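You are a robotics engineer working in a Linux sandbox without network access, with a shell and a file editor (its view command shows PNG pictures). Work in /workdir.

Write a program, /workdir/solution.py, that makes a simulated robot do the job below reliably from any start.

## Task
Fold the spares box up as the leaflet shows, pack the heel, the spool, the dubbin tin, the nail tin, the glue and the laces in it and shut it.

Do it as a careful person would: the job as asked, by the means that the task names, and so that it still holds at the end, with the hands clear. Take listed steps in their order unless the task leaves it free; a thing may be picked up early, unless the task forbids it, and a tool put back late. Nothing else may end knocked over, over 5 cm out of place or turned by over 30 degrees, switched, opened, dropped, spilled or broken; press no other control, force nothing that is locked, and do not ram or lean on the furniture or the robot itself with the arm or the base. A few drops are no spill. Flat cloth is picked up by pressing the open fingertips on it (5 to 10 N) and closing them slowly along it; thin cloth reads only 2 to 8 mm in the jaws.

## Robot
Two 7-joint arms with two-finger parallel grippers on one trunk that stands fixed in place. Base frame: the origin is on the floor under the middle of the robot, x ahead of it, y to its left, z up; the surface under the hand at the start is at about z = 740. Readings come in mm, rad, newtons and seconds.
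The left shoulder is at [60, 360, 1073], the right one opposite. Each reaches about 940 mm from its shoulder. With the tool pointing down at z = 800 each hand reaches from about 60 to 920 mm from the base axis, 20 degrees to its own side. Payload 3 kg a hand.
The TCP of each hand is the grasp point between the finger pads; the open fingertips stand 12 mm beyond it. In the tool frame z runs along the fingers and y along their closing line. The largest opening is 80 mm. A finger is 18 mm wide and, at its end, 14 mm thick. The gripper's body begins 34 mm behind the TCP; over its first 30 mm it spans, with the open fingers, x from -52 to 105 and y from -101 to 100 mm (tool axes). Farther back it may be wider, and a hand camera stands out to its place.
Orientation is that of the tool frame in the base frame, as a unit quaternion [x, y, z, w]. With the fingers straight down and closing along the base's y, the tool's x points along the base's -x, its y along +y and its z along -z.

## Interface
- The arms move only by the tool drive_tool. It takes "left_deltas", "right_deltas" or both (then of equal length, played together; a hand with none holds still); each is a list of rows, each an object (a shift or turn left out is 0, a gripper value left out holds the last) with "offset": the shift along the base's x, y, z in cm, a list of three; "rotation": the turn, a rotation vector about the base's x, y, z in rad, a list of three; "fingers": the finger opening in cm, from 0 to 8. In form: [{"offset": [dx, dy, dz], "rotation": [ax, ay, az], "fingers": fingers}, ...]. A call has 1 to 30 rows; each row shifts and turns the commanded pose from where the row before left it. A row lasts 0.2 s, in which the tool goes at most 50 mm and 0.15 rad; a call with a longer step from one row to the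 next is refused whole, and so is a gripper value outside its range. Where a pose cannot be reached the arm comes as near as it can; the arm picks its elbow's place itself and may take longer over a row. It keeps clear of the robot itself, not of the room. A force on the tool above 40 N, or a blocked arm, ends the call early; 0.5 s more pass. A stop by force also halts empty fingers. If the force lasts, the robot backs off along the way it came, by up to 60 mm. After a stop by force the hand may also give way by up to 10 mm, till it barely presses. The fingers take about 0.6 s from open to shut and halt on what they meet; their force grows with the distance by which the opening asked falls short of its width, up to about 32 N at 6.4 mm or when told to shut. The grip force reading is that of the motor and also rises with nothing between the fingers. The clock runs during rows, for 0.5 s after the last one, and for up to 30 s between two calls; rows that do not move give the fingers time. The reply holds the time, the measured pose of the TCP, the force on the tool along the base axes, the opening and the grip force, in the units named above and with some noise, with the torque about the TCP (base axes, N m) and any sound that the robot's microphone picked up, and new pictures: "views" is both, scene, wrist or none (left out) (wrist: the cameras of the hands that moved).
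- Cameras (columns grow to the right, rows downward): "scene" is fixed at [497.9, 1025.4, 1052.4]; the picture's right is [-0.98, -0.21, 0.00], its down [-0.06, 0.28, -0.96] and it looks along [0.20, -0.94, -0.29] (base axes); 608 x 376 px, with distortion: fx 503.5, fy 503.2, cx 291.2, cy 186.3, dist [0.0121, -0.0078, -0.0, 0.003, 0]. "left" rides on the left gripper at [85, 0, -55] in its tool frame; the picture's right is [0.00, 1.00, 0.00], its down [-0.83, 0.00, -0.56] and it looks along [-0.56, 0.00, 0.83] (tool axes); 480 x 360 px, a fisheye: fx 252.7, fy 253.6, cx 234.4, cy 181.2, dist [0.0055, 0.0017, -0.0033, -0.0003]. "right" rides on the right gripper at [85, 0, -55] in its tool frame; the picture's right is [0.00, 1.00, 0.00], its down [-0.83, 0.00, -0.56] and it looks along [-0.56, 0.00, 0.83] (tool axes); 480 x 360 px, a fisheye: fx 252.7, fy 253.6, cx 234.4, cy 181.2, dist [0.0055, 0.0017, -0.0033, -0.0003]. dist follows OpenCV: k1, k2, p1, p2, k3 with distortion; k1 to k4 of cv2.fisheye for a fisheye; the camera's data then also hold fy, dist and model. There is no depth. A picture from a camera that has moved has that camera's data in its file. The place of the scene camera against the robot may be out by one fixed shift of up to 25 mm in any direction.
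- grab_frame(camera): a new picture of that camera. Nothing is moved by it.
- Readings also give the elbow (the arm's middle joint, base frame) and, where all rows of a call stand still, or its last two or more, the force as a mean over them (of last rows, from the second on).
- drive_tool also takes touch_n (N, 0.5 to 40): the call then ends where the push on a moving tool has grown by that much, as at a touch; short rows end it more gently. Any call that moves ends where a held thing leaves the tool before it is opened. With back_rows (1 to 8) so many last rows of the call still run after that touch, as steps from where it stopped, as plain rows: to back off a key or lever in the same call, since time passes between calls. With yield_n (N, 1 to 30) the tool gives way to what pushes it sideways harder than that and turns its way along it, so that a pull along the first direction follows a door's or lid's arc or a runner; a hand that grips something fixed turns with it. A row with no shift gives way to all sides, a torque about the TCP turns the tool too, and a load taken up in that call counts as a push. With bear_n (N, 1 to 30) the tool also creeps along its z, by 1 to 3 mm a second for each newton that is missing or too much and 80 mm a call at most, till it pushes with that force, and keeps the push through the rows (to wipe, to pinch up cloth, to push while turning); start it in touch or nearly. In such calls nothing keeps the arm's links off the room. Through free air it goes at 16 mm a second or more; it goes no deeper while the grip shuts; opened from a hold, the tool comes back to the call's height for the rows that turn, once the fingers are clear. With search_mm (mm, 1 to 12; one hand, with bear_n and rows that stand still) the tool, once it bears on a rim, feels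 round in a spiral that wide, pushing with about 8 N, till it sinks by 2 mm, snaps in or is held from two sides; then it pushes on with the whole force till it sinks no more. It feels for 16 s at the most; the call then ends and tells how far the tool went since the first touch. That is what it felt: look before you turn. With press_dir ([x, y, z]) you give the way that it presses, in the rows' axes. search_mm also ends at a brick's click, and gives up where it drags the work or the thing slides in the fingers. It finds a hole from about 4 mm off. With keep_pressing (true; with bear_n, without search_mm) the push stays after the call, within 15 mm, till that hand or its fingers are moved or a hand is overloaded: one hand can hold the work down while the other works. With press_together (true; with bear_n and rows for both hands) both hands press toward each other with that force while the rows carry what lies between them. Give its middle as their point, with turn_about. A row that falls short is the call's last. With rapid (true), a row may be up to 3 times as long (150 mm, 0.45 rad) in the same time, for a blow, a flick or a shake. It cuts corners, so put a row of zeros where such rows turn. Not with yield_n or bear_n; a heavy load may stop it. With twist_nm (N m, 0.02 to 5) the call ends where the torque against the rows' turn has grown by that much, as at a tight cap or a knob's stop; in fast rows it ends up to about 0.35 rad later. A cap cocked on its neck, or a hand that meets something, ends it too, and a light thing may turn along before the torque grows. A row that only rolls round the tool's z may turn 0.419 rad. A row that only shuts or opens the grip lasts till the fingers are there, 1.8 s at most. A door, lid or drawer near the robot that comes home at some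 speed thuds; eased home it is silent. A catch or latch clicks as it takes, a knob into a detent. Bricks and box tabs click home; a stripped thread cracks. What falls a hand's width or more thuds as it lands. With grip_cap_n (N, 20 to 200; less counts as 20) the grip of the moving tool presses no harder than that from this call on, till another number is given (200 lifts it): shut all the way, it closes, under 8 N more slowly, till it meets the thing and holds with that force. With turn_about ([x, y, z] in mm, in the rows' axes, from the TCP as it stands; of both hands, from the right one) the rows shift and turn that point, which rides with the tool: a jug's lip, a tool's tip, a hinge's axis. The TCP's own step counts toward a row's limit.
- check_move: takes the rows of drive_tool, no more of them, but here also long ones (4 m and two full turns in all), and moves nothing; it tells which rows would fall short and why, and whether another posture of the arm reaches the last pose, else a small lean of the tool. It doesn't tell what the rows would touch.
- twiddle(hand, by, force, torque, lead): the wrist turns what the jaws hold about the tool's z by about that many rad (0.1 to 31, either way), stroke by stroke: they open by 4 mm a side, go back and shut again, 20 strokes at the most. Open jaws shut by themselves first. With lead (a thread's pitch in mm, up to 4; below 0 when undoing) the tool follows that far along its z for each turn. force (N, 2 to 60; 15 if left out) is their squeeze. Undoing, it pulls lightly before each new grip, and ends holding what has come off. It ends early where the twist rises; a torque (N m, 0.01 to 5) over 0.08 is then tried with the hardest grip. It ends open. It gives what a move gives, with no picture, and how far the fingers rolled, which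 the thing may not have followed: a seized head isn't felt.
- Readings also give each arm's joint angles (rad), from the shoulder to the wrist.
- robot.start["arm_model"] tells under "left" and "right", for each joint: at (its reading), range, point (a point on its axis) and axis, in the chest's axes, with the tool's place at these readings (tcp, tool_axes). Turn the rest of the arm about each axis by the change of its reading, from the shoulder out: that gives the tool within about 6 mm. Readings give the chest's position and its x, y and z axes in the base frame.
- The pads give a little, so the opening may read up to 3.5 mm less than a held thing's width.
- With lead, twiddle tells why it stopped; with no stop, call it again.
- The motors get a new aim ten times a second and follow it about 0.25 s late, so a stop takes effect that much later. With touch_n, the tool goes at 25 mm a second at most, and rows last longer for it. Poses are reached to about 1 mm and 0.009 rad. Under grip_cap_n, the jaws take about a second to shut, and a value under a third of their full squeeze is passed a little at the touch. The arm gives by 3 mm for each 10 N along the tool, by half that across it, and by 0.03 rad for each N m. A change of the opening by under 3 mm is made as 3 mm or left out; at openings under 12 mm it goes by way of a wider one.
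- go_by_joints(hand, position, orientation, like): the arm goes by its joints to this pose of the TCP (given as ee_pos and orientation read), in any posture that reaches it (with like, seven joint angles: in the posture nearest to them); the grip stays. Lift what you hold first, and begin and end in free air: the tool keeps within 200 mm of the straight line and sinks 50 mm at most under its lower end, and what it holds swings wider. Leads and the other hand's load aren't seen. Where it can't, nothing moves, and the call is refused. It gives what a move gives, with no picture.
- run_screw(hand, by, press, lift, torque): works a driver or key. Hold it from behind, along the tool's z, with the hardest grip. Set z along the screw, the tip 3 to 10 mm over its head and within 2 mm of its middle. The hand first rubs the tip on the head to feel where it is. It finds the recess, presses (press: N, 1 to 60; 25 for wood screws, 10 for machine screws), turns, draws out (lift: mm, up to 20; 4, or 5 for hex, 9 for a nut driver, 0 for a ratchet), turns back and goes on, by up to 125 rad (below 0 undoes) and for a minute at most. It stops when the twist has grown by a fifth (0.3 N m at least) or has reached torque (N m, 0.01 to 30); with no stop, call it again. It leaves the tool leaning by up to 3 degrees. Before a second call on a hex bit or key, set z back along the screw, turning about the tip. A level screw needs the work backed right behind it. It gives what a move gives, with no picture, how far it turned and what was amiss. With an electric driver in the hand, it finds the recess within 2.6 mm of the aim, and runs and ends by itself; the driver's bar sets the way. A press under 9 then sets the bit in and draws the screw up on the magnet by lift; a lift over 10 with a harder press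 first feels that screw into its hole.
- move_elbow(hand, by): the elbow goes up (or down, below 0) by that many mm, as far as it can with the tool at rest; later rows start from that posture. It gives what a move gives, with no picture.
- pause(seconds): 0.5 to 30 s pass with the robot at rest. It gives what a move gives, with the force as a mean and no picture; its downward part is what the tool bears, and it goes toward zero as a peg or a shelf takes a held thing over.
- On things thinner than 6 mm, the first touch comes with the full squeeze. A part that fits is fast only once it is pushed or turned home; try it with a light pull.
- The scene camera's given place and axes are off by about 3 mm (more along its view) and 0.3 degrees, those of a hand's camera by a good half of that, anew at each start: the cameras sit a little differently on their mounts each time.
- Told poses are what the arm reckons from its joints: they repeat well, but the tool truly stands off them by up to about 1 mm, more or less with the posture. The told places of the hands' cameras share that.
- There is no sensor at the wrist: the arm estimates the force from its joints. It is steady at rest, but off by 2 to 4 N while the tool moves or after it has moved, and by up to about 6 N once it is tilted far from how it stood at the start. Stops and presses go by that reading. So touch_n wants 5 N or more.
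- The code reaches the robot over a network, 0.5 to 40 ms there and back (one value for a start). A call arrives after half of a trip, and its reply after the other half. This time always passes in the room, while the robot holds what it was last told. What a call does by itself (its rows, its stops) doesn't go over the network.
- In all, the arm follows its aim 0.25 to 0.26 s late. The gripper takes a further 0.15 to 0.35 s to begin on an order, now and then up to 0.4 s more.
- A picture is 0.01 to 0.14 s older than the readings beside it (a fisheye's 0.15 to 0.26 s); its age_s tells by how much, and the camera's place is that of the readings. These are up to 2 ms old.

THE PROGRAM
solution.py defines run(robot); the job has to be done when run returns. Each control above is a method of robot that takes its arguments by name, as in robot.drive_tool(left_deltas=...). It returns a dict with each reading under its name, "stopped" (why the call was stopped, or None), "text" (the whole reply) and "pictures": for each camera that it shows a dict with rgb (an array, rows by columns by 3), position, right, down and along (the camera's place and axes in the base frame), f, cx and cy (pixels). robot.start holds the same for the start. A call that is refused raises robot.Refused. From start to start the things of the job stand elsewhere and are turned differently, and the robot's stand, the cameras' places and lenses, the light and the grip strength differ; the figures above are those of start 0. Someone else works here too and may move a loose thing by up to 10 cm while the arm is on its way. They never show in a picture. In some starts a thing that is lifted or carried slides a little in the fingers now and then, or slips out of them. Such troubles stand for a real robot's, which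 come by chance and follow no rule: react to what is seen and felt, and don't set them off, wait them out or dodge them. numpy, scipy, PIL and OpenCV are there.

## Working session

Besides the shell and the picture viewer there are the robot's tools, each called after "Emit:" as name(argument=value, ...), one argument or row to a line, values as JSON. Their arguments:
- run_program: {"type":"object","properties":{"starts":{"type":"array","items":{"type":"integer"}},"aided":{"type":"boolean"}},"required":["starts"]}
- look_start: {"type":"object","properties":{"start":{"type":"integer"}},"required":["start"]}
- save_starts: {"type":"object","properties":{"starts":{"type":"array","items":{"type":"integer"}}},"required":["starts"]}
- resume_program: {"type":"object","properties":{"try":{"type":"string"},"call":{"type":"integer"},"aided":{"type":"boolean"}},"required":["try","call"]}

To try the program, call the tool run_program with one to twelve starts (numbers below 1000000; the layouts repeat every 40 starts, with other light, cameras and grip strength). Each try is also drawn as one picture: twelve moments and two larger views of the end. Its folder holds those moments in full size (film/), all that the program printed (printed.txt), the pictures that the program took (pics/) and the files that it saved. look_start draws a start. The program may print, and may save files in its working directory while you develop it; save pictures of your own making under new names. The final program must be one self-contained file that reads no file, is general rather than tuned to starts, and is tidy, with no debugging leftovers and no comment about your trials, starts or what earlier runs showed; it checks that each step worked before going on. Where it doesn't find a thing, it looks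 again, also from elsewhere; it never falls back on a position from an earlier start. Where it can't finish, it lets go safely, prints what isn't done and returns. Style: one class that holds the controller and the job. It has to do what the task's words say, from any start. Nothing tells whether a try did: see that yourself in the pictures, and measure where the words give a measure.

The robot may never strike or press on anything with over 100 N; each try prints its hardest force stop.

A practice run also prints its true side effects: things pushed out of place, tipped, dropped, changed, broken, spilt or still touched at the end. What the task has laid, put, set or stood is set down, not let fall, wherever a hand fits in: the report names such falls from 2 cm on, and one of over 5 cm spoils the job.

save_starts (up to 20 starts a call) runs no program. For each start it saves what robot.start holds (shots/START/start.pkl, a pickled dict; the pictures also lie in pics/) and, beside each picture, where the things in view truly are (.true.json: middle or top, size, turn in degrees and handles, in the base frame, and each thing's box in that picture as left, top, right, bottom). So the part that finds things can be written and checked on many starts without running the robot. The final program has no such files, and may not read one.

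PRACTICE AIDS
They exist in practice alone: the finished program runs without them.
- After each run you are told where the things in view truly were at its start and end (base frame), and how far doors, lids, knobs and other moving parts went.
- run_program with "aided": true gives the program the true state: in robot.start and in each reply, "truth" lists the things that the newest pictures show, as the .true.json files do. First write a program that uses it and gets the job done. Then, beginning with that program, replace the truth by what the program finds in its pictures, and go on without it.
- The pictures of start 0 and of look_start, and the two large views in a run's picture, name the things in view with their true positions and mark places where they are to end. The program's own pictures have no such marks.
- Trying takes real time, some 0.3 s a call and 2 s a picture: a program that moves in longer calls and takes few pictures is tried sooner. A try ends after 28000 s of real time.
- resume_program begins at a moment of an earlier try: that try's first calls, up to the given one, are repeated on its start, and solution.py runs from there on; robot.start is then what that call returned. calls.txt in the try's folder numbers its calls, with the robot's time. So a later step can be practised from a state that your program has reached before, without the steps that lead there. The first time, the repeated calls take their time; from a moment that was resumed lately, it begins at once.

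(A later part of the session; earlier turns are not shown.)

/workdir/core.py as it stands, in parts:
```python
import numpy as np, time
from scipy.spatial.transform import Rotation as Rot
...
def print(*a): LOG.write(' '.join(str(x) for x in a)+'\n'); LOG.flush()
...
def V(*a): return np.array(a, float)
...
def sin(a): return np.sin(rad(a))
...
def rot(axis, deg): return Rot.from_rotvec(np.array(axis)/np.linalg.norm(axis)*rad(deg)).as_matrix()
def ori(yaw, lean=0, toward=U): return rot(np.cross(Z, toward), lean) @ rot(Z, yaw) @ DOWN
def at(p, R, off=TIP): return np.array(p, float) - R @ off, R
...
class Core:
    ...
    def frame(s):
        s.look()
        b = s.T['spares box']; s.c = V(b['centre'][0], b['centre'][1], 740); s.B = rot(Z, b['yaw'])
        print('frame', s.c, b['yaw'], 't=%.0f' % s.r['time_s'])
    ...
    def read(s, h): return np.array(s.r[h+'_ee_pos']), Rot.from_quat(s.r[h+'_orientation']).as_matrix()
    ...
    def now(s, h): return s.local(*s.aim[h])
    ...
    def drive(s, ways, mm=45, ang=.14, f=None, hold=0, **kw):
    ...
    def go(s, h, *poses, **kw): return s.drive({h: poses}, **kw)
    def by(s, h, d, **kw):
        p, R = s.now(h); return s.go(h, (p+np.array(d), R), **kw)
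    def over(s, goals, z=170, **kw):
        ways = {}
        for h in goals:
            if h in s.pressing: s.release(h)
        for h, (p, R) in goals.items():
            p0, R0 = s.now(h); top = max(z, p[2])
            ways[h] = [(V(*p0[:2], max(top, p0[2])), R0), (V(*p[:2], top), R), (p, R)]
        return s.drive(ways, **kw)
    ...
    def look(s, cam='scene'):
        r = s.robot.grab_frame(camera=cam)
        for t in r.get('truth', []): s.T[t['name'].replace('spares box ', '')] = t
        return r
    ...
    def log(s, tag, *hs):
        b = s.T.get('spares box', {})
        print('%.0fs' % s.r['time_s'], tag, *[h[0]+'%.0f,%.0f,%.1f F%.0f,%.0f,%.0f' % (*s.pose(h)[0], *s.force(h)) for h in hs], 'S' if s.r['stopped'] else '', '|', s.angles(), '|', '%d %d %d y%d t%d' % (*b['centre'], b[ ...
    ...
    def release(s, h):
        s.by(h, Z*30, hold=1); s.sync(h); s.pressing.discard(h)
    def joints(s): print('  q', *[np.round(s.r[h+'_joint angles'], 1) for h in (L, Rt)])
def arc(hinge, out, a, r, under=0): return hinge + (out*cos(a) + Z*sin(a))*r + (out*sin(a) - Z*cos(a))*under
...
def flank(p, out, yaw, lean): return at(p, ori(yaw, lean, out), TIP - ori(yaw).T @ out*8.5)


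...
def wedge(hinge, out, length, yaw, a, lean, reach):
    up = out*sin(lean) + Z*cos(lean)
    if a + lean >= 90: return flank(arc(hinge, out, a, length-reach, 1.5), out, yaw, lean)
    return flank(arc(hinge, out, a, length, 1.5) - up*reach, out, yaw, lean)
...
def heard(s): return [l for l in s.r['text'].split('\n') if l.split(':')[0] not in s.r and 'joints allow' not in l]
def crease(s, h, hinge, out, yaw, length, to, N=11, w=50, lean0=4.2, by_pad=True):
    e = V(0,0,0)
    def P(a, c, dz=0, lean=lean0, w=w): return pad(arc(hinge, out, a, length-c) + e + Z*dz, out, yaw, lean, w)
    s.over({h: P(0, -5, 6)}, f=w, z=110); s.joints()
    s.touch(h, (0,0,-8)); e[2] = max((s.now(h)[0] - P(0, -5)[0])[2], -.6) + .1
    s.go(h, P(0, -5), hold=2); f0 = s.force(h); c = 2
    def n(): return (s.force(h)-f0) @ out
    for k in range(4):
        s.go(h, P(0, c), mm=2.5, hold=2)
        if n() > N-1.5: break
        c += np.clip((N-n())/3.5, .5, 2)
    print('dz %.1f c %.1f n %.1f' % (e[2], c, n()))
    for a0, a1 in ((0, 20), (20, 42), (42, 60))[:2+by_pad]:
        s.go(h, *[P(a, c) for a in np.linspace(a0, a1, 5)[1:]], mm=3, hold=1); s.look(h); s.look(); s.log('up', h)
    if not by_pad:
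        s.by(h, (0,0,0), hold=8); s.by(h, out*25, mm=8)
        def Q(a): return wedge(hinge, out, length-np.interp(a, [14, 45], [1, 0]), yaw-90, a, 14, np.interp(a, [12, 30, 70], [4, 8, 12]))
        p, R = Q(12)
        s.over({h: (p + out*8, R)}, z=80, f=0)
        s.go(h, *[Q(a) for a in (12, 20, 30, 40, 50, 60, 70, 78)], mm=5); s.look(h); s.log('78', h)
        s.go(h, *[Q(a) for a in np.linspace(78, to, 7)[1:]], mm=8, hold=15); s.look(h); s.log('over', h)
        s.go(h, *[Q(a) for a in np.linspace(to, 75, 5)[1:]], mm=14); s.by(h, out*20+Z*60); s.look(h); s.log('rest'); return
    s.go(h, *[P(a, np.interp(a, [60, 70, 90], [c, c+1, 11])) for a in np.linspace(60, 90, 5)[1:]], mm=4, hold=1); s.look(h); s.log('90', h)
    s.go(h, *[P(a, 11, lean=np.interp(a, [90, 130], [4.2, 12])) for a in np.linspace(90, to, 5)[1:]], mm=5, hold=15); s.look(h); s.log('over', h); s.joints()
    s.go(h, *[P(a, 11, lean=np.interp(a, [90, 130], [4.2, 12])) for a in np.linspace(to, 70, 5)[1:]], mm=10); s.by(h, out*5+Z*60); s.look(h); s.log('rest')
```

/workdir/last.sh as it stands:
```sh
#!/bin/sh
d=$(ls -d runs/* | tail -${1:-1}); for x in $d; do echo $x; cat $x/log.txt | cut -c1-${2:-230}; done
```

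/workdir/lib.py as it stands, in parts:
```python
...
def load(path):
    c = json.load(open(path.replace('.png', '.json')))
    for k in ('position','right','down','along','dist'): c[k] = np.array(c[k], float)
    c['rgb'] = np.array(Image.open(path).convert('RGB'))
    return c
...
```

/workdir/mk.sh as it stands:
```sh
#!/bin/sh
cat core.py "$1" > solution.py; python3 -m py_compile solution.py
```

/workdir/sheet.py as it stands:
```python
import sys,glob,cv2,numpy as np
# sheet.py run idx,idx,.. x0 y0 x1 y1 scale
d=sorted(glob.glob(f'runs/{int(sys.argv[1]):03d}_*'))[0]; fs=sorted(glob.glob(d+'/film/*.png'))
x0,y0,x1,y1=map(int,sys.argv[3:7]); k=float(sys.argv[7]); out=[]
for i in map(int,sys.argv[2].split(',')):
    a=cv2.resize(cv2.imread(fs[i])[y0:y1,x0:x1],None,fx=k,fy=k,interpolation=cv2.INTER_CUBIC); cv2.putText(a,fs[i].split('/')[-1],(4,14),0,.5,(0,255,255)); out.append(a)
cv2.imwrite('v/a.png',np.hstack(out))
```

View /workdir/start0/pics/000_scene.png

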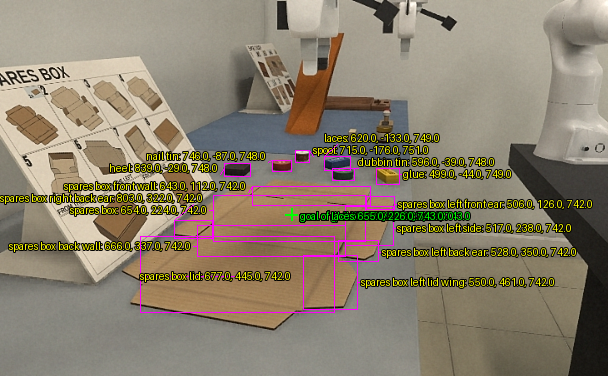

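```bash
cd /workdir
python3 - <<'E'
import json
t=json.load(open('shots/30/pics/000_scene.true.json'))
t=t if isinstance(t,list) else t.get('things',t)
for x in t:
    if any(k in x['name'] for k in ('lid','back wall','heel')) or x['name']=='spares box': print(x)
E
ls v old | head -80; nproc
```

```text
{'name': 'spares box', 'centre': [512.0, 126.0, 741.0], 'size': [223.0, 173.0, 3.0], 'yaw': 11.0, 'tilt': 0, 'foot_top_z': [740.0, 743.0], 'box': [239, 203, 350, 239]}
{'name': 'heel', 'centre': [706.0, -129.0, 748.0], 'size': [53.0, 50.0, 16.0], 'yaw': -102.0, 'tilt': 0, 'foot_top_z': [740.0, 756.0], 'box': [278, 175, 299, 185]}
{'name': 'spares box back wall', 'centre': [491.0, 237.0, 741.0], 'moves': 'turns', 'axis': [0.98, 0.19, 0.0], 'pivot': [496.0, 211.0, 741.0], 'now': -0.0, 'shut_open': [90.0, 0.0], 'box': [226, 224, 329, 247]}
old:
core.py
e1.py
e2.py
e3.py
e4.py
e5.py
e6.py
e7.py

v:
a.png
left.png
m_left0.png
m_left1.png
m_scene0.png
m_scene1.png
right.png
scene.png
2
```

```bash
cd /workdir && python3 - <<'E'
import json,glob
seen={}
for f in glob.glob('shots/*/pics/*.true.json'):
    t=json.load(open(f)); t=t if isinstance(t,list) else t.get('things',t)
    for x in t:
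        if x['name'] not in seen: seen[x['name']]=x
for n,x in sorted(seen.items()): print(n, {k:v for k,v in x.items() if k not in ('name','box','centre','pivot','axis')})
E
python3 - <<'E'
import cv2,numpy as np,sys
sys.path.insert(0,'/workdir')
from lib import *
import json,glob
best=[]
for s in range(40):
    for cam in ('left','right','scene'):
        t=json.load(open(f'/workdir/shots/{s}/pics/000_{cam}.true.json')); t=t if isinstance(t,list) else t.get('things',t)
        for x in t:
            if x['name']=='leaflet':
                b=x['box']; best.append(((b[2]-b[0])*(b[3]-b[1]),s,cam,b))
print(sorted(best)[::-1][:8])
E
```

```text
cream jar {'size': [44.0, 44.0, 46.0], 'yaw': -90.0, 'tilt': 0, 'foot_top_z': [740.0, 786.0]}
dubbin tin {'size': [47.0, 47.0, 17.0], 'yaw': 179.0, 'tilt': 0, 'foot_top_z': [740.0, 757.0]}
glue {'size': [60.0, 30.0, 18.0], 'yaw': -84.0, 'tilt': 0, 'foot_top_z': [740.0, 758.0]}
heel {'size': [53.0, 50.0, 16.0], 'yaw': -26.0, 'tilt': 0, 'foot_top_z': [740.0, 756.0]}
laces {'size': [60.0, 30.0, 18.0], 'yaw': 4.0, 'tilt': 0, 'foot_top_z': [740.0, 758.0]}
leaflet {'size': [420.0, 193.0, 265.0], 'yaw': -90.0, 'tilt': 0, 'foot_top_z': [740.0, 1005.0]}
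nail tin {'size': [47.0, 47.0, 17.0], 'yaw': 38.0, 'tilt': 0, 'foot_top_z': [740.0, 757.0]}
spares box {'size': [223.0, 173.0, 3.0], 'yaw': 7.0, 'tilt': 0, 'foot_top_z': [740.0, 743.0]}
spares box back wall {'moves': 'turns', 'now': -0.0, 'shut_open': [90.0, 0.0]}
spares box front wall {'moves': 'turns', 'now': -0.0, 'shut_open': [90.0, 0.0]}
spares box inner wall {'handles': [[590.0, 37.0, 741.0]], 'moves': 'turns', 'now': -0.0, 'shut_open': [90.0, 0.0]}
spares box inside {'top': [567.0, 228.0, 743.0], 'size': [196.0, 136.0], 'yaw': 7.0}
spares box left back ear {'handles': [[559.0, 387.0, 741.0]], 'moves': 'turns', 'now': 0.0, 'shut_open': [90.0, 0.0]}
spares box left front ear {'handles': [[499.0, 124.0, 741.0]], 'moves': 'turns', 'now': -0.0, 'shut_open': [90.0, 0.0]}
spares box left lid wing {'handles': [[340.0, 431.0, 741.0]], 'moves': 'turns', 'now': 0.0, 'shut_open': [90.0, 0.0]}
spares box left side {'moves': 'turns', 'now': 0.0, 'shut_open': [90.0, 0.0]}
spares box lid {'moves': 'turns', 'now': 0.1, 'shut_open': [90.0, 0.0]}
spares box right back ear {'handles': [[684.0, 377.0, 741.0]], 'moves': 'turns', 'now': 0.0, 'shut_open': [90.0, 0.0]}
spares box right front ear {'handles': [[716.0, 108.0, 741.0]], 'moves': 'turns', 'now': -0.0, 'shut_open': [90.0, 0.0]}
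spares box right lid wing {'handles': [[717.0, 382.0, 741.0]], 'moves': 'turns', 'now': 0.0, 'shut_open': [90.0, 0.0]}
spares box right side {'moves': 'turns', 'now': 0.0, 'shut_open': [90.0, 0.0]}
spares box wall top {'moves': 'turns', 'now': -0.0, 'shut_open': [90.0, 0.0]}
spool {'size': [36.0, 36.0, 22.0], 'yaw': -104.0, 'tilt': 0, 'foot_top_z': [740.0, 762.0]}
suede eraser {'size': [48.0, 20.0, 34.0], 'yaw': -90.0, 'tilt': 0, 'foot_top_z': [740.0, 774.0]}
[(61304, 22, 'left', [44, 127, 360, 321]), (50490, 34, 'left', [65, 171, 362, 341]), (44100, 22, 'right', [326, 162, 522, 387]), (41925, 16, 'scene', [-25, 55, 190, 250]), (39903, 16, 'left', [106, 203, 389, 344]), (39775, 25, 'scene', [-20, 55, 195, 240]), (39204, 25, 'left', [84, 206, 381, 338]), (38038, 34, 'right', [308, 195, 517, 377])]
```

```bash
cd /workdir
sed -i 's/and s.show in n+. .)/and re.search(s.show, n))/; s/^import numpy as np, time/import numpy as np, time, re/' core.py && grep -n "re.search" core.py | head -2
python3 - <<'E'
import re
s=open('core.py').read()
i=s.index('def crease(')
open('core.py','w').write(s[:i])
E
cat > e10.py <<'E'
def chain(b, l):
    p = arc(V(0, 87, 1.5), W, b, 53); return p, arc(p, W, b+l, 161)
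def loosen_lid(s):
    g = (V(0, -83, 40), ori(0))
    s.over({Rt: g}, z=130, f=36); s.by(Rt, (0,0,0), f=0, hold=3); s.log('pinch w%.1f' % s.r['right_width'], Rt)
    s.by(Rt, -W*110, mm=12, hold=1); s.c = s.c - s.B @ W*110; s.look(); s.log('dragged', Rt)
    def tilt(a): R = rot(U, a); e = V(0, -88.5, 0); return e + R @ (g[0]-e), R @ g[1]
    s.go(Rt, tilt(7), tilt(14), ang=.03, hold=2); s.look(); s.log('tilted', Rt)
    def Q(t, reach=22): return wedge(chain(37*t, 27*t)[1], W, 45, -90, 70*t, 35, reach)
    p, R = Q(.15)
    s.over({L: (p + W*35, R)}, z=120, f=0); s.go(L, (p, R), mm=10); s.look(L); s.joints(); s.log('under', L)
    s.go(Rt, tilt(7), tilt(0), ang=.03, hold=2); s.look(); s.log('down', Rt, L)
    for t0, t1 in ((.15, .55), (.55, 1)):
        s.go(L, *[Q(t) for t in np.linspace(t0, t1, 6)[1:]], mm=10, hold=2); s.look(); s.log('lift', L)
    s.by(L, (0,0,0), hold=15); s.look(); s.log('held', L); s.joints()
    s.go(L, *[Q(t) for t in np.linspace(1, .3, 7)[1:]], mm=15); s.by(L, W*70 - Z*10, mm=15); s.by(L, Z*100); s.look(); s.log('rest')
    s.by(Rt, (0,0,0), f=36, hold=3); s.by(Rt, Z*90)
def run(robot):
    s = Core(robot); s.frame(); s.show = 'lid|back wall'
    try:
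        loosen_lid(s); s.frame(); s.log('end')
    except Stop: pass
E
./mk.sh e10.py
```

```text
90:        return ' '.join(''.join(w[0] for w in n.split()).upper()+('d' if n=='lid' else 'l' if n=='lid flap' else '')+'=%.0f' % t['now'] for n, t in sorted(s.T.items()) if abs(t.get('now', 0)) > .9 and re.search(s.show, n))
```

Emit:
resume_program(
  try="029_start30",
  call=183,
  aided=true,
)

```text
start 30: the program ran to its end; ended at 310 s after 25 calls; force stops 0; side effects: none; picture: runs/033_start30/film.png
truly, at the start (base frame, mm): spares box middle [512.0, 126.0, 741.0], turned 11.0 degrees; heel middle [706.0, -129.0, 748.0], turned -102.0 degrees; spares box inside top [512.0, 127.0, 743.0], turned 11.0 degrees; spool middle [673.0, -286.0, 751.0], turned -104.0 degrees; dubbin tin middle [553.0, -304.0, 748.0], turned 21.0 degrees; nail tin middle [582.0, -145.0, 748.0], turned -157.0 degrees; glue middle [404.0, -170.0, 749.0], turned -44.0 degrees; laces middle [547.0, -221.0, 749.0], turned -9.0 degrees; spares box right side middle [648.0, 152.0, 741.0], turned to 0.0 degrees (shut 90.0, open 0.0); spares box back wall middle [491.0, 237.0, 741.0], turned to -0.0 degrees (shut 90.0, open 0.0); spares box right back ear middle [627.0, 262.0, 741.0], turned to 0.0 degrees (shut 90.0, open 0.0); spares box front wall middle [534.0, 15.0, 741.0], turned to -0.0 degrees (shut 90.0, open 0.0); spares box right front ear middle [669.0, 41.0, 741.0], turned to -0.0 degrees (shut 90.0, open 0.0); spares box wall top middle [539.0, -15.0, 741.0], turned to -0.0 degrees (shut 90.0, open 0.0); spares box left side middle [377.0, 100.0, 741.0], turned to 0.0 degrees (shut 90.0, open 0.0); spares box inner wall middle [545.0, -44.0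, 741.0], turned to -0.0 degrees (shut 90.0, open 0.0)
truly, at the end (base frame, mm): spares box middle [512.0, -3.0, 741.0], turned 1.0 degrees; heel middle [706.0, -129.0, 748.0], turned -102.0 degrees; spares box inside top [512.0, -1.0, 743.0], turned 1.0 degrees; spool middle [673.0, -286.0, 751.0], turned -104.0 degrees; dubbin tin middle [553.0, -304.0, 748.0], turned 21.0 degrees; nail tin middle [582.0, -145.0, 748.0], turned -157.0 degrees; glue middle [404.0, -170.0, 749.0], turned -44.0 degrees; laces middle [547.0, -221.0, 749.0], turned -9.0 degrees; spares box wall top middle [513.0, -87.0, 795.0], turned to 81.3 degrees (shut 90.0, open 0.0); spares box inner wall middle [513.0, -83.0, 769.0], turned to 97.8 degrees (shut 90.0, open 0.0); spares box front wall middle [513.0, -90.0, 768.0], turned to 89.5 degrees (shut 90.0, open 0.0); spares box lid flap middle [507.0, 306.0, 818.0], turned to 1.4 degrees (shut 90.0, open 0.0); spares box left front ear middle [430.0, -88.0, 769.0], turned to 89.6 degrees (shut 90.0, open 0.0); spares box left side middle [400.0, -5.0, 768.0], turned to 88.8 degrees (shut 90.0, open 0.0); spares box right side middle [624.0, -1.0, 768.0], turned to 88.8 degrees (shut 90.0, open 0.0); spares box left back ear middle [427.0, 85.0, 769.0], turned to 77.8 degrees (shut 90.0, open 0.0)
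truly, parts that move: spares box right side turns from 90 (shut) to 0 (open) degrees: 0 at the start, 0 to 91.4 on the way, 88.8 at the end; spares box back wall turns from 90 (shut) to 0 (open) degrees: -0 at the start, -0 to -0 on the way, -0 at the end; spares box right back ear turns from 90 (shut) to 0 (open) degrees: 0 at the start, 0 to 77.3 on the way, 77.3 at the end; spares box front wall turns from 90 (shut) to 0 (open) degrees: -0 at the start, -0 to 90.4 on the way, 89.5 at the end; spares box right front ear turns from 90 (shut) to 0 (open) degrees: -0 at the start, -0 to -0 on the way, -0 at the end; spares box wall top turns from 90 (shut) to 0 (open) degrees: -0 at the start, -0 to 82 on the way, 81.3 at the end; spares box left side turns from 90 (shut) to 0 (open) degrees: 0 at the start, 0 to 91.2 on the way, 88.8 at the end; spares box inner wall turns from 90 (shut) to 0 (open) degrees: -0 at the start, -0 to 98.9 on the way, 97.8 at the end
```

```bash
cd /workdir && ./last.sh
```

```text
runs/033_start30
frame [509. 107. 740.] 1.0 t=273
277s pinch w9.2 r-0,-83,39.3 F-0,-2,2  |  | 509 107 742 y1 t0
279s dragged r-0,-83,39.7 F-0,-0,0  |  | 512 -3 742 y1 t0
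282s tilted r-1,-93,39.8 F0,-2,1  |  | 511 -7 762 y1 t13
  q [-0.5  0.5  0.4  2.4  0.9  0.5 -2.5] [ 0.9  0.5 -0.4  2.3  1.   0.4 -0.3]
287s under l0,345,27.2 F-0,-1,-2  | Ld=-1 | 511 -7 762 y1 t13
290s down r0,-83,39.7 F-0,-3,1 l0,345,27.4 F-1,1,-2  | Ld=5 | 512 -4 742 y1 t0
294s lift l1,306,126.5 F-1,-1,-3  | Ld=21 LFl=3 | 512 -3 743 y1 t0
297s lift l0,223,203.9 F-2,1,-2  | Ld=51 LFl=3 | 512 -3 744 y1 t1
301s held l0,223,203.9 F-2,0,-2  | Ld=52 LFl=3 | 512 -3 744 y1 t1
  q [-0.4 -0.   0.6  2.5  0.9  0.8 -2.1] [ 1.2  0.6 -0.6  2.2  0.7  0.5  0. ]
308s rest  | Ld=22 LFl=1 | 512 -3 742 y1 t0
frame [512.  -3. 740.] 1.0 t=310
310s end  | Ld=22 LFl=1 | 512 -3 741 y1 t0
```

```bash
cd /workdir && for r in 019 021 023 027 029; do echo $r; grep -o "^[0-9]*s [a-z0-9]* \|[LR][BF]E=[0-9]*" runs/${r}_start30/log.txt | tr '\n' ' ' | sed 's/\([0-9]*s \)/\n\1/g' | grep "E=" | awk '{k=$0; sub(/^[^ ]* [^ ]* /,"",k); if(k!=p) print; p=k}' | head -24; done; python3 sheet.py 33 5,8,11 230 130 520 330 1.5
```

```text
019
LBE=84 LFE=85 RBE=86 RFE=86 LBE=84 LFE=85 RBE=86 RFE=86 LBE=84 LFE=85 RBE=85 RFE=86 LBE=84 LFE=85 RBE=85 RFE=86 LBE=84 LFE=85 RBE=85 RFE=86 LBE=84 LFE=85 RBE=85 RFE=86 
021
LBE=84 LFE=85 RBE=85 RFE=86 LBE=84 LFE=85 RBE=85 RFE=86 LBE=84 LFE=85 RBE=85 RFE=86 LBE=84 LFE=85 RBE=85 RFE=86 LBE=84 LFE=85 RBE=85 RFE=86 LBE=84 LFE=85 RBE=85 RFE=86 LBE=84 LFE=85 RBE=85 RFE=85 LBE=84 LFE=85 RBE=85 RFE=85 LBE=84 LFE=85 RBE=85 RFE=85 LBE=84 LFE=85 RBE=85 RFE=85 LBE=84 LFE=85 RBE=85 RFE=85 LBE=84 LFE=85 RBE=85 RFE=85 LBE=84 LFE=85 RBE=85 RFE=85 LBE=84 LFE=85 RBE=85 RFE=85 LBE=84 LFE=85 RBE=85 RFE=85 
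023
195s 30  LBE=84 LFE=85 RBE=85 RFE=85 
201s 96  LBE=84 LFE=96 RBE=85 RFE=96 
208s rest  LBE=84 LFE=85 RBE=85 RFE=86 
s  LBE=84 LFE=85 RBE=85 RFE=86 
s  LBE=83 LFE=85 RBE=85 RFE=86 
027
215s both  LBE=84 LFE=85 RBE=84 RFE=86 
217s both  LBE=84 LFE=84 RBE=84 RFE=86 
220s both  LBE=83 LFE=87 RBE=83 RFE=86 
224s free  LBE=83 LFE=87 RBE=83 RFE=86 LBE=83 LFE=88 RBE=83 RFE=88 LBE=83 LFE=89 RBE=83 RFE=88 LBE=83 LFE=90 RBE=83 RFE=88 LBE=83 LFE=91 RBE=84 RFE=88 LBE=83 LFE=91 RBE=83 RFE=88 LBE=83 LFE=90 RBE=83 RFE=88 LBE=83 LFE=90 RBE=83 RFE=88 LBE=83 LFE=90 RBE=83 RFE=88 LBE=83 LFE=90 RBE=83 RFE=88 LBE=82 LFE=90 RBE=82 RFE=88 LBE=82 LFE=90 RBE=82 RFE=88 
249s shut  LBE=82 LFE=90 RBE=82 RFE=88 
252s open  LBE=82 LFE=90 RBE=81 RFE=88 
029
268s seat  LBE=78 LFE=90 RBE=77 
```

View /workdir/v/a.png

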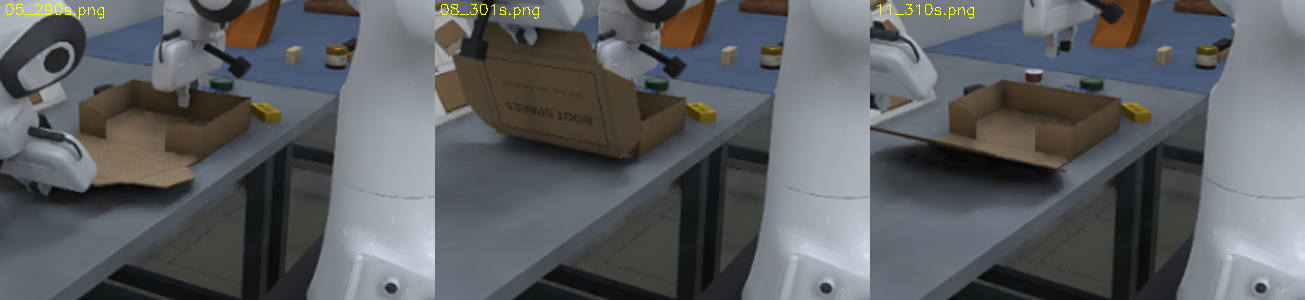

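```bash
cd /workdir
tail -2 runs/033_start30/calls.txt | cut -c1-100
sed -i "s/\*\[l for l in s.r\['text'\].split('\\\\n') if 'sound' in l or 'click' in l\])/s.r.get('heard') or '')/" core.py; grep -c "get('heard')" core.py
sed -n '1,/^def run/p' e10.py | sed '$d' >> core.py
cat > e11.py <<'E'
def fold_tuck(s, hinge, out, yaw, length, spot, Rh, lean=25, to=172):
    h = L
    def Q(a): return wedge(hinge, out, length, yaw, a, np.interp(a, [40, 100], [lean, 15]), np.interp(a, [25, 70], [12, 14]))
    p, R = flank(hinge*V(1,1,0) + out*(length-7) + Z*(17*sin(lean)+1.5), out, yaw, lean)
    s.over({h: (p + out*22 + Z*3, R)}, z=120, f=0); s.go(h, (p, R), mm=8); s.look(h); s.log('under', h)
    s.over({Rt: at(V(*spot, 40), Rh)}, z=100, f=0); s.joints()
    s.go(Rt, at(V(*spot, 6), Rh), mm=5); s.look(); s.look(Rt); s.log('down', Rt, h)
    s.by(Rt, (0,0,0), bear_n=18, keep_pressing=True, hold=4, press_dir=-Z); s.pressing.add(Rt); s.look(Rt); s.log('held', Rt, h)
    for A in ((30, 35, 40), (50, 60, 70, 78), np.linspace(78, to, 8)[1:]):
        s.go(h, *[Q(a) for a in A], mm=5 if A[0] < 70 else 9, hold=2); s.look(h); s.log('%d' % A[-1], h)
    s.by(h, (0,0,0), hold=20); s.look(h); s.log('over', h); s.joints()
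    s.go(h, *[Q(a) for a in np.linspace(to, 70, 6)[1:]], mm=14); s.by(h, out*15+Z*60); s.look(h); s.log('rest')
    s.release(Rt); s.by(Rt, Z*20); s.look(); s.log('free')
def run(robot):
    s = Core(robot); s.frame(); s.show = 'lid|back wall'
    try:
        fold_tuck(s, V(106.5, 245, 1.5), U, 0, 43.5, (-40, 190), ori(-90, 25, -W))
        fold_tuck(s, V(-106.5, 245, 1.5), -U, 0, 43.5, (40, 190), ori(-90, 25, -W))
        fold_tuck(s, V(0, 301, 1.5), W, -90, 45, (0, 200), ori(90, 25, -W))
    except Stop: pass
E
./mk.sh e11.py
```

```text
207 310.1 s drive_tool
208 310.1 s grab_frame
1
```

Emit:
resume_program(
  try="033_start30",
  call=208,
  aided=true,
)

```text
start 30: the program ran to its end; ended at 343 s after 26 calls; force stops 1, the hardest at 40 N; side effects: none; picture: runs/034_start30/film.png
truly, at the start (base frame, mm): spares box middle [512.0, 126.0, 741.0], turned 11.0 degrees; heel middle [706.0, -129.0, 748.0], turned -102.0 degrees; spares box inside top [512.0, 127.0, 743.0], turned 11.0 degrees; spool middle [673.0, -286.0, 751.0], turned -104.0 degrees; dubbin tin middle [553.0, -304.0, 748.0], turned 21.0 degrees; nail tin middle [582.0, -145.0, 748.0], turned -157.0 degrees; glue middle [404.0, -170.0, 749.0], turned -44.0 degrees; laces middle [547.0, -221.0, 749.0], turned -9.0 degrees; spares box right side middle [648.0, 152.0, 741.0], turned to 0.0 degrees (shut 90.0, open 0.0); spares box back wall middle [491.0, 237.0, 741.0], turned to -0.0 degrees (shut 90.0, open 0.0); spares box right back ear middle [627.0, 262.0, 741.0], turned to 0.0 degrees (shut 90.0, open 0.0); spares box front wall middle [534.0, 15.0, 741.0], turned to -0.0 degrees (shut 90.0, open 0.0); spares box right front ear middle [669.0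, 41.0, 741.0], turned to -0.0 degrees (shut 90.0, open 0.0); spares box wall top middle [539.0, -15.0, 741.0], turned to -0.0 degrees (shut 90.0, open 0.0); spares box left side middle [377.0, 100.0, 741.0], turned to 0.0 degrees (shut 90.0, open 0.0); spares box inner wall middle [545.0, -44.0, 741.0], turned to -0.0 degrees (shut 90.0, open 0.0)
truly, at the end (base frame, mm): spares box middle [509.0, -6.0, 741.0], turned 0.0 degrees; heel middle [706.0, -129.0, 748.0], turned -102.0 degrees; spares box inside top [509.0, -4.0, 743.0], turned 0.0 degrees; dubbin tin middle [553.0, -304.0, 748.0], turned 21.0 degrees; glue middle [404.0, -170.0, 749.0], turned -44.0 degrees; spares box lid middle [508.0, 212.0, 766.0], turned to 16.7 degrees (shut 90.0, open 0.0); spares box lid flap middle [508.0, 311.0, 796.0], turned to 1.3 degrees (shut 90.0, open 0.0); spares box left lid wing middle [381.0, 214.0, 767.0], turned to 1.4 degrees (shut 90.0, open 0.0); spares box back wall middle [509.0, 108.0, 742.0], turned to 0.3 degrees (shut 90.0, open 0.0); spares box left back ear middle [425.0, 83.0, 769.0], turned to 77.8 degrees (shut 90.0, open 0.0); spares box right lid wing middle [613.0, 210.0, 786.0], turned to 96.5 degrees (shut 90.0, open 0.0); spares box right back ear middle [592.0, 84.0, 769.0], turned to 77.3 degrees (shut 90.0, open 0.0); spares box left side middle [397.0, -6.0, 768.0], turned to 88.7 degrees (shut 90.0, open 0.0); spares box right side middle [621.0, -5.0, 768.0], turned to 88.7 degrees (shut 90.0, open 0.0); spares box inner wall middle [510.0, -85.0, 769.0], turned to 97.8 degrees (shut 90.0, open 0.0); leaflet middle [848.0, 148.0, 873.0], turned -90.0 degrees
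truly, parts that move: spares box right side turns from 90 (shut) to 0 (open) degrees: 0 at the start, 0 to 91.4 on the way, 88.7 at the end; spares box back wall turns from 90 (shut) to 0 (open) degrees: -0 at the start, -0 to 1.7 on the way, 0.3 at the end; spares box right back ear turns from 90 (shut) to 0 (open) degrees: 0 at the start, 0 to 77.3 on the way, 77.3 at the end; spares box front wall turns from 90 (shut) to 0 (open) degrees: -0 at the start, -0 to 90.4 on the way, 89.5 at the end; spares box right front ear turns from 90 (shut) to 0 (open) degrees: -0 at the start, -0 to -0 on the way, -0 at the end; spares box wall top turns from 90 (shut) to 0 (open) degrees: -0 at the start, -0 to 82 on the way, 81.3 at the end; spares box left side turns from 90 (shut) to 0 (open) degrees: 0 at the start, 0 to 91.2 on the way, 88.7 at the end; spares box inner wall turns from 90 (shut) to 0 (open) degrees: -0 at the start, -0 to 98.9 on the way, 97.8 at the end
```

```bash
cd /workdir && ./last.sh
```

```text
runs/034_start30
frame [512.  -3. 740.] 1.0 t=310
316s under l156,246,15.7 F1,-1,-2  | Ld=22 LFl=1 | 512 -3 741 y1 t0 
  q [0.1 0.9 0.1 1.5 0.  1.2 0.2] [ 1.4  0.8 -0.5  1.8  1.3  0.6  1.5]
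322s down r-40,187,22.4 F-5,-1,12 l156,246,15.2 F3,1,-4  | LLW=1 Ld=12 LFl=1 RLW=13 | 508 -3 773 y0 t12 
323s held r-40,187,19.1 F-4,0,16 l156,246,15.2 F3,1,-4  | LLW=2 Ld=12 LFl=1 RLW=21 | 509 -2 774 y0 t13 
325s 40 l149,247,23.7 F5,-0,-5  | LLW=2 Ld=12 LFl=1 RLW=40 | 509 -2 772 y0 t13 
327s 78 l128,246,38.9 F8,-1,-2  | LLW=2 Ld=12 LFl=1 RLW=76 | 509 -2 772 y0 t13 
329s 172 l90,246,20.5 F-1,-0,8  | LLW=2 Ld=12 LFl=1 RLW=165 | 509 -2 772 y0 t13 
334s over l90,246,20.4 F-1,-0,8  | LLW=2 Ld=12 LFl=1 RLW=165 | 509 -2 772 y0 t13 
  q [0.1 0.6 0.1 2.  0.  0.8 0.2] [ 1.3  0.9 -0.5  1.7  1.4  0.6  1.4]
336s rest  | LLW=2 Ld=12 LFl=1 RLW=96 | 509 -2 772 y0 t13 
338s free  | LLW=1 Ld=17 LFl=1 RLW=96 | 509 -6 741 y0 t0 
  STOP stopped in row 6 (right hand): the force on the tool passed its limit at 40 N (the readings are from after the stop); the commanded pose is now the measured one
  SHORT left 186 [-1.112, 0.691, 1.241, 2.438, -1.03, 0.726, 0.983] []
```

```bash
cd /workdir && tail -5 runs/034_start30/calls.txt | cut -c1-100
python3 - <<'E'
s=open('e11.py').read()
s=s.replace("s.release(Rt); s.by(Rt, Z*20); s.look(); s.log('free')","s.release(Rt); s.go(Rt, at(V(0, 150, 110), Rh), at(V(0, 20, 130), ori(-45))); s.look(); s.log('free')")
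s=s.replace("        fold_tuck(s, V(106.5, 245, 1.5), U, 0, 43.5, (-40, 190), ori(-90, 25, -W))\n","        s.go(Rt, at(V(0, 150, 110), ori(-90, 25, -W)), at(V(0, 20, 130), ori(-45))); s.frame()\n")
s=s.replace("        fold_tuck(s, V(0, 301","        s.frame(); fold_tuck(s, V(0, 301")
open('e11.py','w').write(s)
E
./mk.sh e11.py
```

```text
230 337.3 s drive_tool
231 338.0 s drive_tool
232 338.0 s grab_frame
233 340.9 s drive_tool
234 342.6 s drive_tool
```

Emit:
resume_program(
  try="034_start30",
  call=232,
  aided=true,
)

```text
start 30: the program ran to its end; ended at 344 s after 4 calls; force stops 0; side effects: none; picture: runs/035_start30/film.png
truly, at the start (base frame, mm): spares box middle [512.0, 126.0, 741.0], turned 11.0 degrees; heel middle [706.0, -129.0, 748.0], turned -102.0 degrees; spares box inside top [512.0, 127.0, 743.0], turned 11.0 degrees; spool middle [673.0, -286.0, 751.0], turned -104.0 degrees; dubbin tin middle [553.0, -304.0, 748.0], turned 21.0 degrees; nail tin middle [582.0, -145.0, 748.0], turned -157.0 degrees; glue middle [404.0, -170.0, 749.0], turned -44.0 degrees; laces middle [547.0, -221.0, 749.0], turned -9.0 degrees; spares box right side middle [648.0, 152.0, 741.0], turned to 0.0 degrees (shut 90.0, open 0.0); spares box back wall middle [491.0, 237.0, 741.0], turned to -0.0 degrees (shut 90.0, open 0.0); spares box right back ear middle [627.0, 262.0, 741.0], turned to 0.0 degrees (shut 90.0, open 0.0); spares box front wall middle [534.0, 15.0, 741.0], turned to -0.0 degrees (shut 90.0, open 0.0); spares box right front ear middle [669.0, 41.0, 741.0], turned to -0.0 degrees (shut 90.0, open 0.0); spares box wall top middle [539.0, -15.0, 741.0], turned to -0.0 degrees (shut 90.0, open 0.0); spares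 box left side middle [377.0, 100.0, 741.0], turned to 0.0 degrees (shut 90.0, open 0.0); spares box inner wall middle [545.0, -44.0, 741.0], turned to -0.0 degrees (shut 90.0, open 0.0)
truly, at the end (base frame, mm): spares box middle [509.0, -6.0, 741.0], turned 0.0 degrees; heel middle [706.0, -129.0, 748.0], turned -102.0 degrees; spares box inside top [509.0, -4.0, 743.0], turned 0.0 degrees; spool middle [673.0, -286.0, 751.0], turned -104.0 degrees; dubbin tin middle [553.0, -304.0, 748.0], turned 21.0 degrees; nail tin middle [582.0, -145.0, 748.0], turned -157.0 degrees; glue middle [404.0, -170.0, 749.0], turned -44.0 degrees; laces middle [547.0, -221.0, 749.0], turned -9.0 degrees; spares box left lid wing middle [381.0, 214.0, 767.0], turned to 1.4 degrees (shut 90.0, open 0.0); spares box wall top middle [510.0, -89.0, 795.0], turned to 81.3 degrees (shut 90.0, open 0.0); spares box inner wall middle [510.0, -85.0, 769.0], turned to 97.8 degrees (shut 90.0, open 0.0); spares box front wall middle [510.0, -92.0, 768.0], turned to 89.5 degrees (shut 90.0, open 0.0); spares box right back ear middle [592.0, 84.0, 769.0], turned to 77.3 degrees (shut 90.0, open 0.0); spares box left back ear middle [425.0, 83.0, 769.0], turned to 77.8 degrees (shut 90.0, open 0.0); spares box right side middle [621.0, -5.0, 768.0], turned to 88.7 degrees (shut 90.0, open 0.0); spares box left side middle [397.0, -6.0, 768.0], turned to 88.7 degrees (shut 90.0, open 0.0)
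truly, parts that move: spares box right side turns from 90 (shut) to 0 (open) degrees: 0 at the start, 0 to 88.8 on the way, 88.7 at the end; spares box back wall turns from 90 (shut) to 0 (open) degrees: -0 at the start, -0 to 1.7 on the way, 0.3 at the end; spares box right back ear turns from 90 (shut) to 0 (open) degrees: 0 at the start, 0 to 77.3 on the way, 77.3 at the end; spares box front wall turns from 90 (shut) to 0 (open) degrees: -0 at the start, -0 to 89.5 on the way, 89.5 at the end; spares box right front ear turns from 90 (shut) to 0 (open) degrees: -0 at the start, -0 to -0 on the way, -0 at the end; spares box wall top turns from 90 (shut) to 0 (open) degrees: -0 at the start, -0 to 81.3 on the way, 81.3 at the end; spares box left side turns from 90 (shut) to 0 (open) degrees: 0 at the start, 0 to 88.8 on the way, 88.7 at the end; spares box inner wall turns from 90 (shut) to 0 (open) degrees: -0 at the start, -0 to 97.8 on the way, 97.8 at the end
```

```bash
cd /workdir && ./last.sh; tail -1 runs/035_start30/calls.txt
```

```text
runs/035_start30
frame [509.  -6. 740.] 0.0 t=338
frame [509.  -6. 740.] 0.0 t=340
  SHORT left 101 [0.757, -0.211, -0.579, 2.969, -1.943, 0.201, 2.075] []
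236 344.2 s drive_tool
```

```bash
cd /workdir
cat > e11.py <<'E'
def fold_tuck(s, h, hinge, out, yaw, length, spot, Rh, lean=25, to=172):
    g = L if h == Rt else Rt
    def Q(a): return wedge(hinge, out, length, yaw, a, np.interp(a, [40, 100], [lean, 15]), np.interp(a, [25, 70], [12, 14]))
    p, R = flank(hinge*V(1,1,0) + out*(length-7) + Z*(17*sin(lean)+1.5), out, yaw, lean)
    s.over({h: (p + out*22 + Z*3, R)}, z=120, f=0); s.go(h, (p, R), mm=8); s.log('under', h)
    s.over({g: at(V(*spot, 45), Rh)}, z=110, f=0); s.joints()
    s.go(g, at(V(*spot, 6), Rh), mm=5)
    s.by(g, (0,0,0), bear_n=18, keep_pressing=True, hold=4, press_dir=-Z); s.pressing.add(g); s.look(g); s.look(); s.log('held', g, h)
    for A in ((30, 35, 40), (50, 60, 70, 78), np.linspace(78, to, 8)[1:]):
        s.go(h, *[Q(a) for a in A], mm=5 if A[0] < 70 else 9, hold=2); s.look(h); s.log('%d' % A[-1], h)
    s.by(h, (0,0,0), hold=20); s.joints()
    s.go(h, *[Q(a) for a in np.linspace(to, 70, 6)[1:]], mm=14); s.by(h, out*15+Z*70); s.look(h); s.log('rest')
    s.release(g); s.by(g, Z*70)
def run(robot):
    s = Core(robot); s.frame(); s.show = 'lid|back wall'
    try:
        s.over({L: at(V(80, 330, 150), ori(0))})
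        fold_tuck(s, Rt, V(-106.5, 250, 1.5), -U, 0, 43.5, (40, 215), ori(0, 20, U))
        s.over({Rt: at(V(0, -20, 150), ori(-45))}); s.frame()
        fold_tuck(s, L, V(106.5, 245, 1.5), U, 0, 43.5, (-40, 190), ori(-90, 25, -W))
        s.over({Rt: at(V(0, 20, 150), ori(0))}); s.frame()
        fold_tuck(s, L, V(0, 301, 1.5), W, -90, 45, (0, 200), ori(90, 25, -W))
        s.over({Rt: at(V(0, 0, 150), ori(0))}); s.frame(); s.log('end')
    except Stop: pass
E
./mk.sh e11.py
```

```text
(no output)
```

Emit:
resume_program(
  try="033_start30",
  call=208,
  aided=true,
)

```text
start 30: the program ran to its end; ended at 341 s after 22 calls; force stops 0; side effects: none; picture: runs/036_start30/film.png
truly, at the start (base frame, mm): spares box middle [512.0, 126.0, 741.0], turned 11.0 degrees; heel middle [706.0, -129.0, 748.0], turned -102.0 degrees; spares box inside top [512.0, 127.0, 743.0], turned 11.0 degrees; spool middle [673.0, -286.0, 751.0], turned -104.0 degrees; dubbin tin middle [553.0, -304.0, 748.0], turned 21.0 degrees; nail tin middle [582.0, -145.0, 748.0], turned -157.0 degrees; glue middle [404.0, -170.0, 749.0], turned -44.0 degrees; laces middle [547.0, -221.0, 749.0], turned -9.0 degrees; spares box right side middle [648.0, 152.0, 741.0], turned to 0.0 degrees (shut 90.0, open 0.0); spares box back wall middle [491.0, 237.0, 741.0], turned to -0.0 degrees (shut 90.0, open 0.0); spares box right back ear middle [627.0, 262.0, 741.0], turned to 0.0 degrees (shut 90.0, open 0.0); spares box front wall middle [534.0, 15.0, 741.0], turned to -0.0 degrees (shut 90.0, open 0.0); spares box right front ear middle [669.0, 41.0, 741.0], turned to -0.0 degrees (shut 90.0, open 0.0); spares box wall top middle [539.0, -15.0, 741.0],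 turned to -0.0 degrees (shut 90.0, open 0.0); spares box left side middle [377.0, 100.0, 741.0], turned to 0.0 degrees (shut 90.0, open 0.0); spares box inner wall middle [545.0, -44.0, 741.0], turned to -0.0 degrees (shut 90.0, open 0.0)
truly, at the end (base frame, mm): spares box middle [517.0, -6.0, 741.0], turned 1.0 degrees; heel middle [706.0, -129.0, 748.0], turned -102.0 degrees; spares box inside top [517.0, -4.0, 743.0], turned 1.0 degrees; spool middle [673.0, -286.0, 751.0], turned -104.0 degrees; dubbin tin middle [553.0, -304.0, 748.0], turned 21.0 degrees; nail tin middle [582.0, -145.0, 748.0], turned -157.0 degrees; glue middle [404.0, -170.0, 749.0], turned -44.0 degrees; laces middle [547.0, -221.0, 749.0], turned -9.0 degrees; spares box lid middle [512.0, 212.0, 765.0], turned to 16.2 degrees (shut 90.0, open 0.0); spares box right lid wing middle [639.0, 218.0, 766.0], turned to 1.4 degrees (shut 90.0, open 0.0); spares box lid flap middle [510.0, 311.0, 794.0], turned to 1.3 degrees (shut 90.0, open 0.0); spares box left back ear middle [431.0, 81.0, 769.0], turned to 77.8 degrees (shut 90.0, open 0.0); spares box back wall middle [514.0, 107.0, 742.0], turned to 0.2 degrees (shut 90.0, open 0.0); spares box right back ear middle [598.0, 85.0, 769.0], turned to 77.3 degrees (shut 90.0, open 0.0); spares box left lid wing middle [406.0, 207.0, 785.0], turned to 94.1 degrees (shut 90.0, open 0.0); spares box left side middle [405.0, -9.0, 768.0], turned to 88.7 degrees (shut 90.0, open 0.0)
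truly, parts that move: spares box right side turns from 90 (shut) to 0 (open) degrees: 0 at the start, 0 to 88.8 on the way, 88.7 at the end; spares box back wall turns from 90 (shut) to 0 (open) degrees: -0 at the start, -0 to 1.7 on the way, 0.2 at the end; spares box right back ear turns from 90 (shut) to 0 (open) degrees: 0 at the start, 0 to 77.3 on the way, 77.3 at the end; spares box front wall turns from 90 (shut) to 0 (open) degrees: -0 at the start, -0 to 89.5 on the way, 89.5 at the end; spares box right front ear turns from 90 (shut) to 0 (open) degrees: -0 at the start, -0 to -0 on the way, -0 at the end; spares box wall top turns from 90 (shut) to 0 (open) degrees: -0 at the start, -0 to 81.3 on the way, 81.3 at the end; spares box left side turns from 90 (shut) to 0 (open) degrees: 0 at the start, 0 to 88.8 on the way, 88.7 at the end; spares box inner wall turns from 90 (shut) to 0 (open) degrees: -0 at the start, -0 to 97.8 on the way, 97.8 at the end
```

```bash
cd /workdir && ./last.sh; tail -1 runs/036_start30/calls.txt
```

```text
runs/036_start30
frame [512.  -3. 740.] 1.0 t=310
318s under r-156,249,16.6 F-4,-2,1  | BW=2 Ld=22 LFl=1 | 512 -3 741 y1 t0 
  q [-0.1  0.6  0.3  2.1 -0.1  0.9  0.3] [ 1.9  1.  -0.7  1.8  0.4  0.4  1.1]
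323s held l45,214,17.3 F-3,2,18 r-157,249,15.9 F-4,-2,-5  | LLW=19 Ld=12 LFl=1 RLW=2 | 515 -6 771 y1 t13 
325s 40 r-151,250,25.4 F-8,-1,-1  | LLW=33 Ld=12 LFl=1 RLW=2 | 515 -5 771 y1 t13 
327s 78 r-128,251,41.2 F-6,1,-1  | LLW=70 Ld=12 LFl=1 RLW=2 | 515 -5 771 y1 t13 
330s 172 r-88,250,21.7 F-1,1,5  | LLW=162 Ld=12 LFl=1 RLW=2 | 515 -5 771 y1 t13 
  q [-0.1  0.6  0.3  2.  -0.1  0.8  0.4] [ 1.6  1.  -0.6  1.6  0.4  0.6  0.9]
337s rest  | LLW=94 Ld=12 LFl=1 RLW=2 | 515 -5 771 y1 t13 
  SHORT right 109 [1.768, 0.513, -0.946, 2.108, 0.464, 0.709, 1.035] []
230 340.6 s drive_tool
```

```bash
cd /workdir && python3 - <<'E'
s=open('e11.py').read()
i=s.index('def run(')
open('core.py','a').write(s[:i]+'''
def home(s, *hs):
    ways = {}
    for h in hs:
        if h in s.pressing: s.release(h)
        p, R = s.now(h); v = 370 if h == L else -40; z = max(p[2], 160)
        ways[h] = [(V(p[0], p[1], z), R), (V(p[0]*.7, v, z), ori(0)), (V(0, v, z), ori(0))]
    s.drive(ways)
''')
open('e11.py','w').write('''
def run(robot):
    s = Core(robot); s.frame(); s.show = 'lid|back wall'
    try:
        home(s, L, Rt); s.frame()
        fold_tuck(s, L, V(106.5, 245, 1.5), U, 0, 43.5, (-40, 190), ori(-90, 25, -W))
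        home(s, Rt); s.frame()
        fold_tuck(s, L, V(0, 301, 1.5), W, -90, 45, (0, 200), ori(90, 25, -W))
        home(s, Rt, L); s.frame(); s.log('end'); s.joints()
    except Stop: pass
''')
E
./mk.sh e11.py
```

```text
(no output)
```

Emit:
resume_program(
  try="036_start30",
  call=229,
  aided=true,
)

```text
start 30: the program ran to its end; ended at 403 s after 45 calls; force stops 0; side effects: none; picture: runs/037_start30/film.png
truly, at the start (base frame, mm): spares box middle [512.0, 126.0, 741.0], turned 11.0 degrees; heel middle [706.0, -129.0, 748.0], turned -102.0 degrees; spares box inside top [512.0, 127.0, 743.0], turned 11.0 degrees; spool middle [673.0, -286.0, 751.0], turned -104.0 degrees; dubbin tin middle [553.0, -304.0, 748.0], turned 21.0 degrees; nail tin middle [582.0, -145.0, 748.0], turned -157.0 degrees; glue middle [404.0, -170.0, 749.0], turned -44.0 degrees; laces middle [547.0, -221.0, 749.0], turned -9.0 degrees; spares box right side middle [648.0, 152.0, 741.0], turned to 0.0 degrees (shut 90.0, open 0.0); spares box back wall middle [491.0, 237.0, 741.0], turned to -0.0 degrees (shut 90.0, open 0.0); spares box right back ear middle [627.0, 262.0, 741.0], turned to 0.0 degrees (shut 90.0, open 0.0); spares box front wall middle [534.0, 15.0, 741.0], turned to -0.0 degrees (shut 90.0, open 0.0); spares box right front ear middle [669.0, 41.0, 741.0], turned to -0.0 degrees (shut 90.0, open 0.0); spares box wall top middle [539.0, -15.0, 741.0], turned to -0.0 degrees (shut 90.0, open 0.0); spares box left side middle [377.0, 100.0, 741.0], turned to 0.0 degrees (shut 90.0, open 0.0); spares box inner wall middle [545.0, -44.0, 741.0], turned to -0.0 degrees (shut 90.0, open 0.0)
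truly, at the end (base frame, mm): spares box middle [515.0, -9.0, 741.0], turned 1.0 degrees; heel middle [706.0, -129.0, 748.0], turned -102.0 degrees; spares box inside top [515.0, -7.0, 743.0], turned 1.0 degrees; spool middle [673.0, -286.0, 751.0], turned -104.0 degrees; dubbin tin middle [553.0, -304.0, 748.0], turned 21.0 degrees; nail tin middle [582.0, -145.0, 748.0], turned -157.0 degrees; glue middle [404.0, -170.0, 749.0], turned -44.0 degrees; laces middle [547.0, -221.0, 749.0], turned -9.0 degrees; spares box wall top middle [516.0, -93.0, 795.0], turned to 81.4 degrees (shut 90.0, open 0.0); spares box lid flap middle [512.0, 277.0, 807.0], turned to 100.1 degrees (shut 90.0, open 0.0); spares box inner wall middle [516.0, -89.0, 769.0], turned to 97.8 degrees (shut 90.0, open 0.0); spares box front wall middle [516.0, -96.0, 768.0], turned to 89.5 degrees (shut 90.0, open 0.0); spares box left front ear middle [433.0, -93.0, 769.0], turned to 89.9 degrees (shut 90.0, open 0.0); spares box right side middle [627.0, -8.0, 768.0], turned to 88.7 degrees (shut 90.0, open 0.0); spares box left side middle [403.0, -10.0, 768.0], turned to 88.7 degrees (shut 90.0, open 0.0); spares box right back ear middle [598.0, 81.0, 769.0], turned to 77.3 degrees (shut 90.0, open 0.0)
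truly, parts that move: spares box right side turns from 90 (shut) to 0 (open) degrees: 0 at the start, 0 to 88.8 on the way, 88.7 at the end; spares box back wall turns from 90 (shut) to 0 (open) degrees: -0 at the start, -0 to 1.7 on the way, 0.3 at the end; spares box right back ear turns from 90 (shut) to 0 (open) degrees: 0 at the start, 0 to 77.3 on the way, 77.3 at the end; spares box front wall turns from 90 (shut) to 0 (open) degrees: -0 at the start, -0 to 89.5 on the way, 89.5 at the end; spares box right front ear turns from 90 (shut) to 0 (open) degrees: -0 at the start, -0 to -0 on the way, -0 at the end; spares box wall top turns from 90 (shut) to 0 (open) degrees: -0 at the start, -0 to 81.4 on the way, 81.4 at the end; spares box left side turns from 90 (shut) to 0 (open) degrees: 0 at the start, 0 to 88.8 on the way, 88.7 at the end; spares box inner wall turns from 90 (shut) to 0 (open) degrees: -0 at the start, -0 to 97.8 on the way, 97.8 at the end
```

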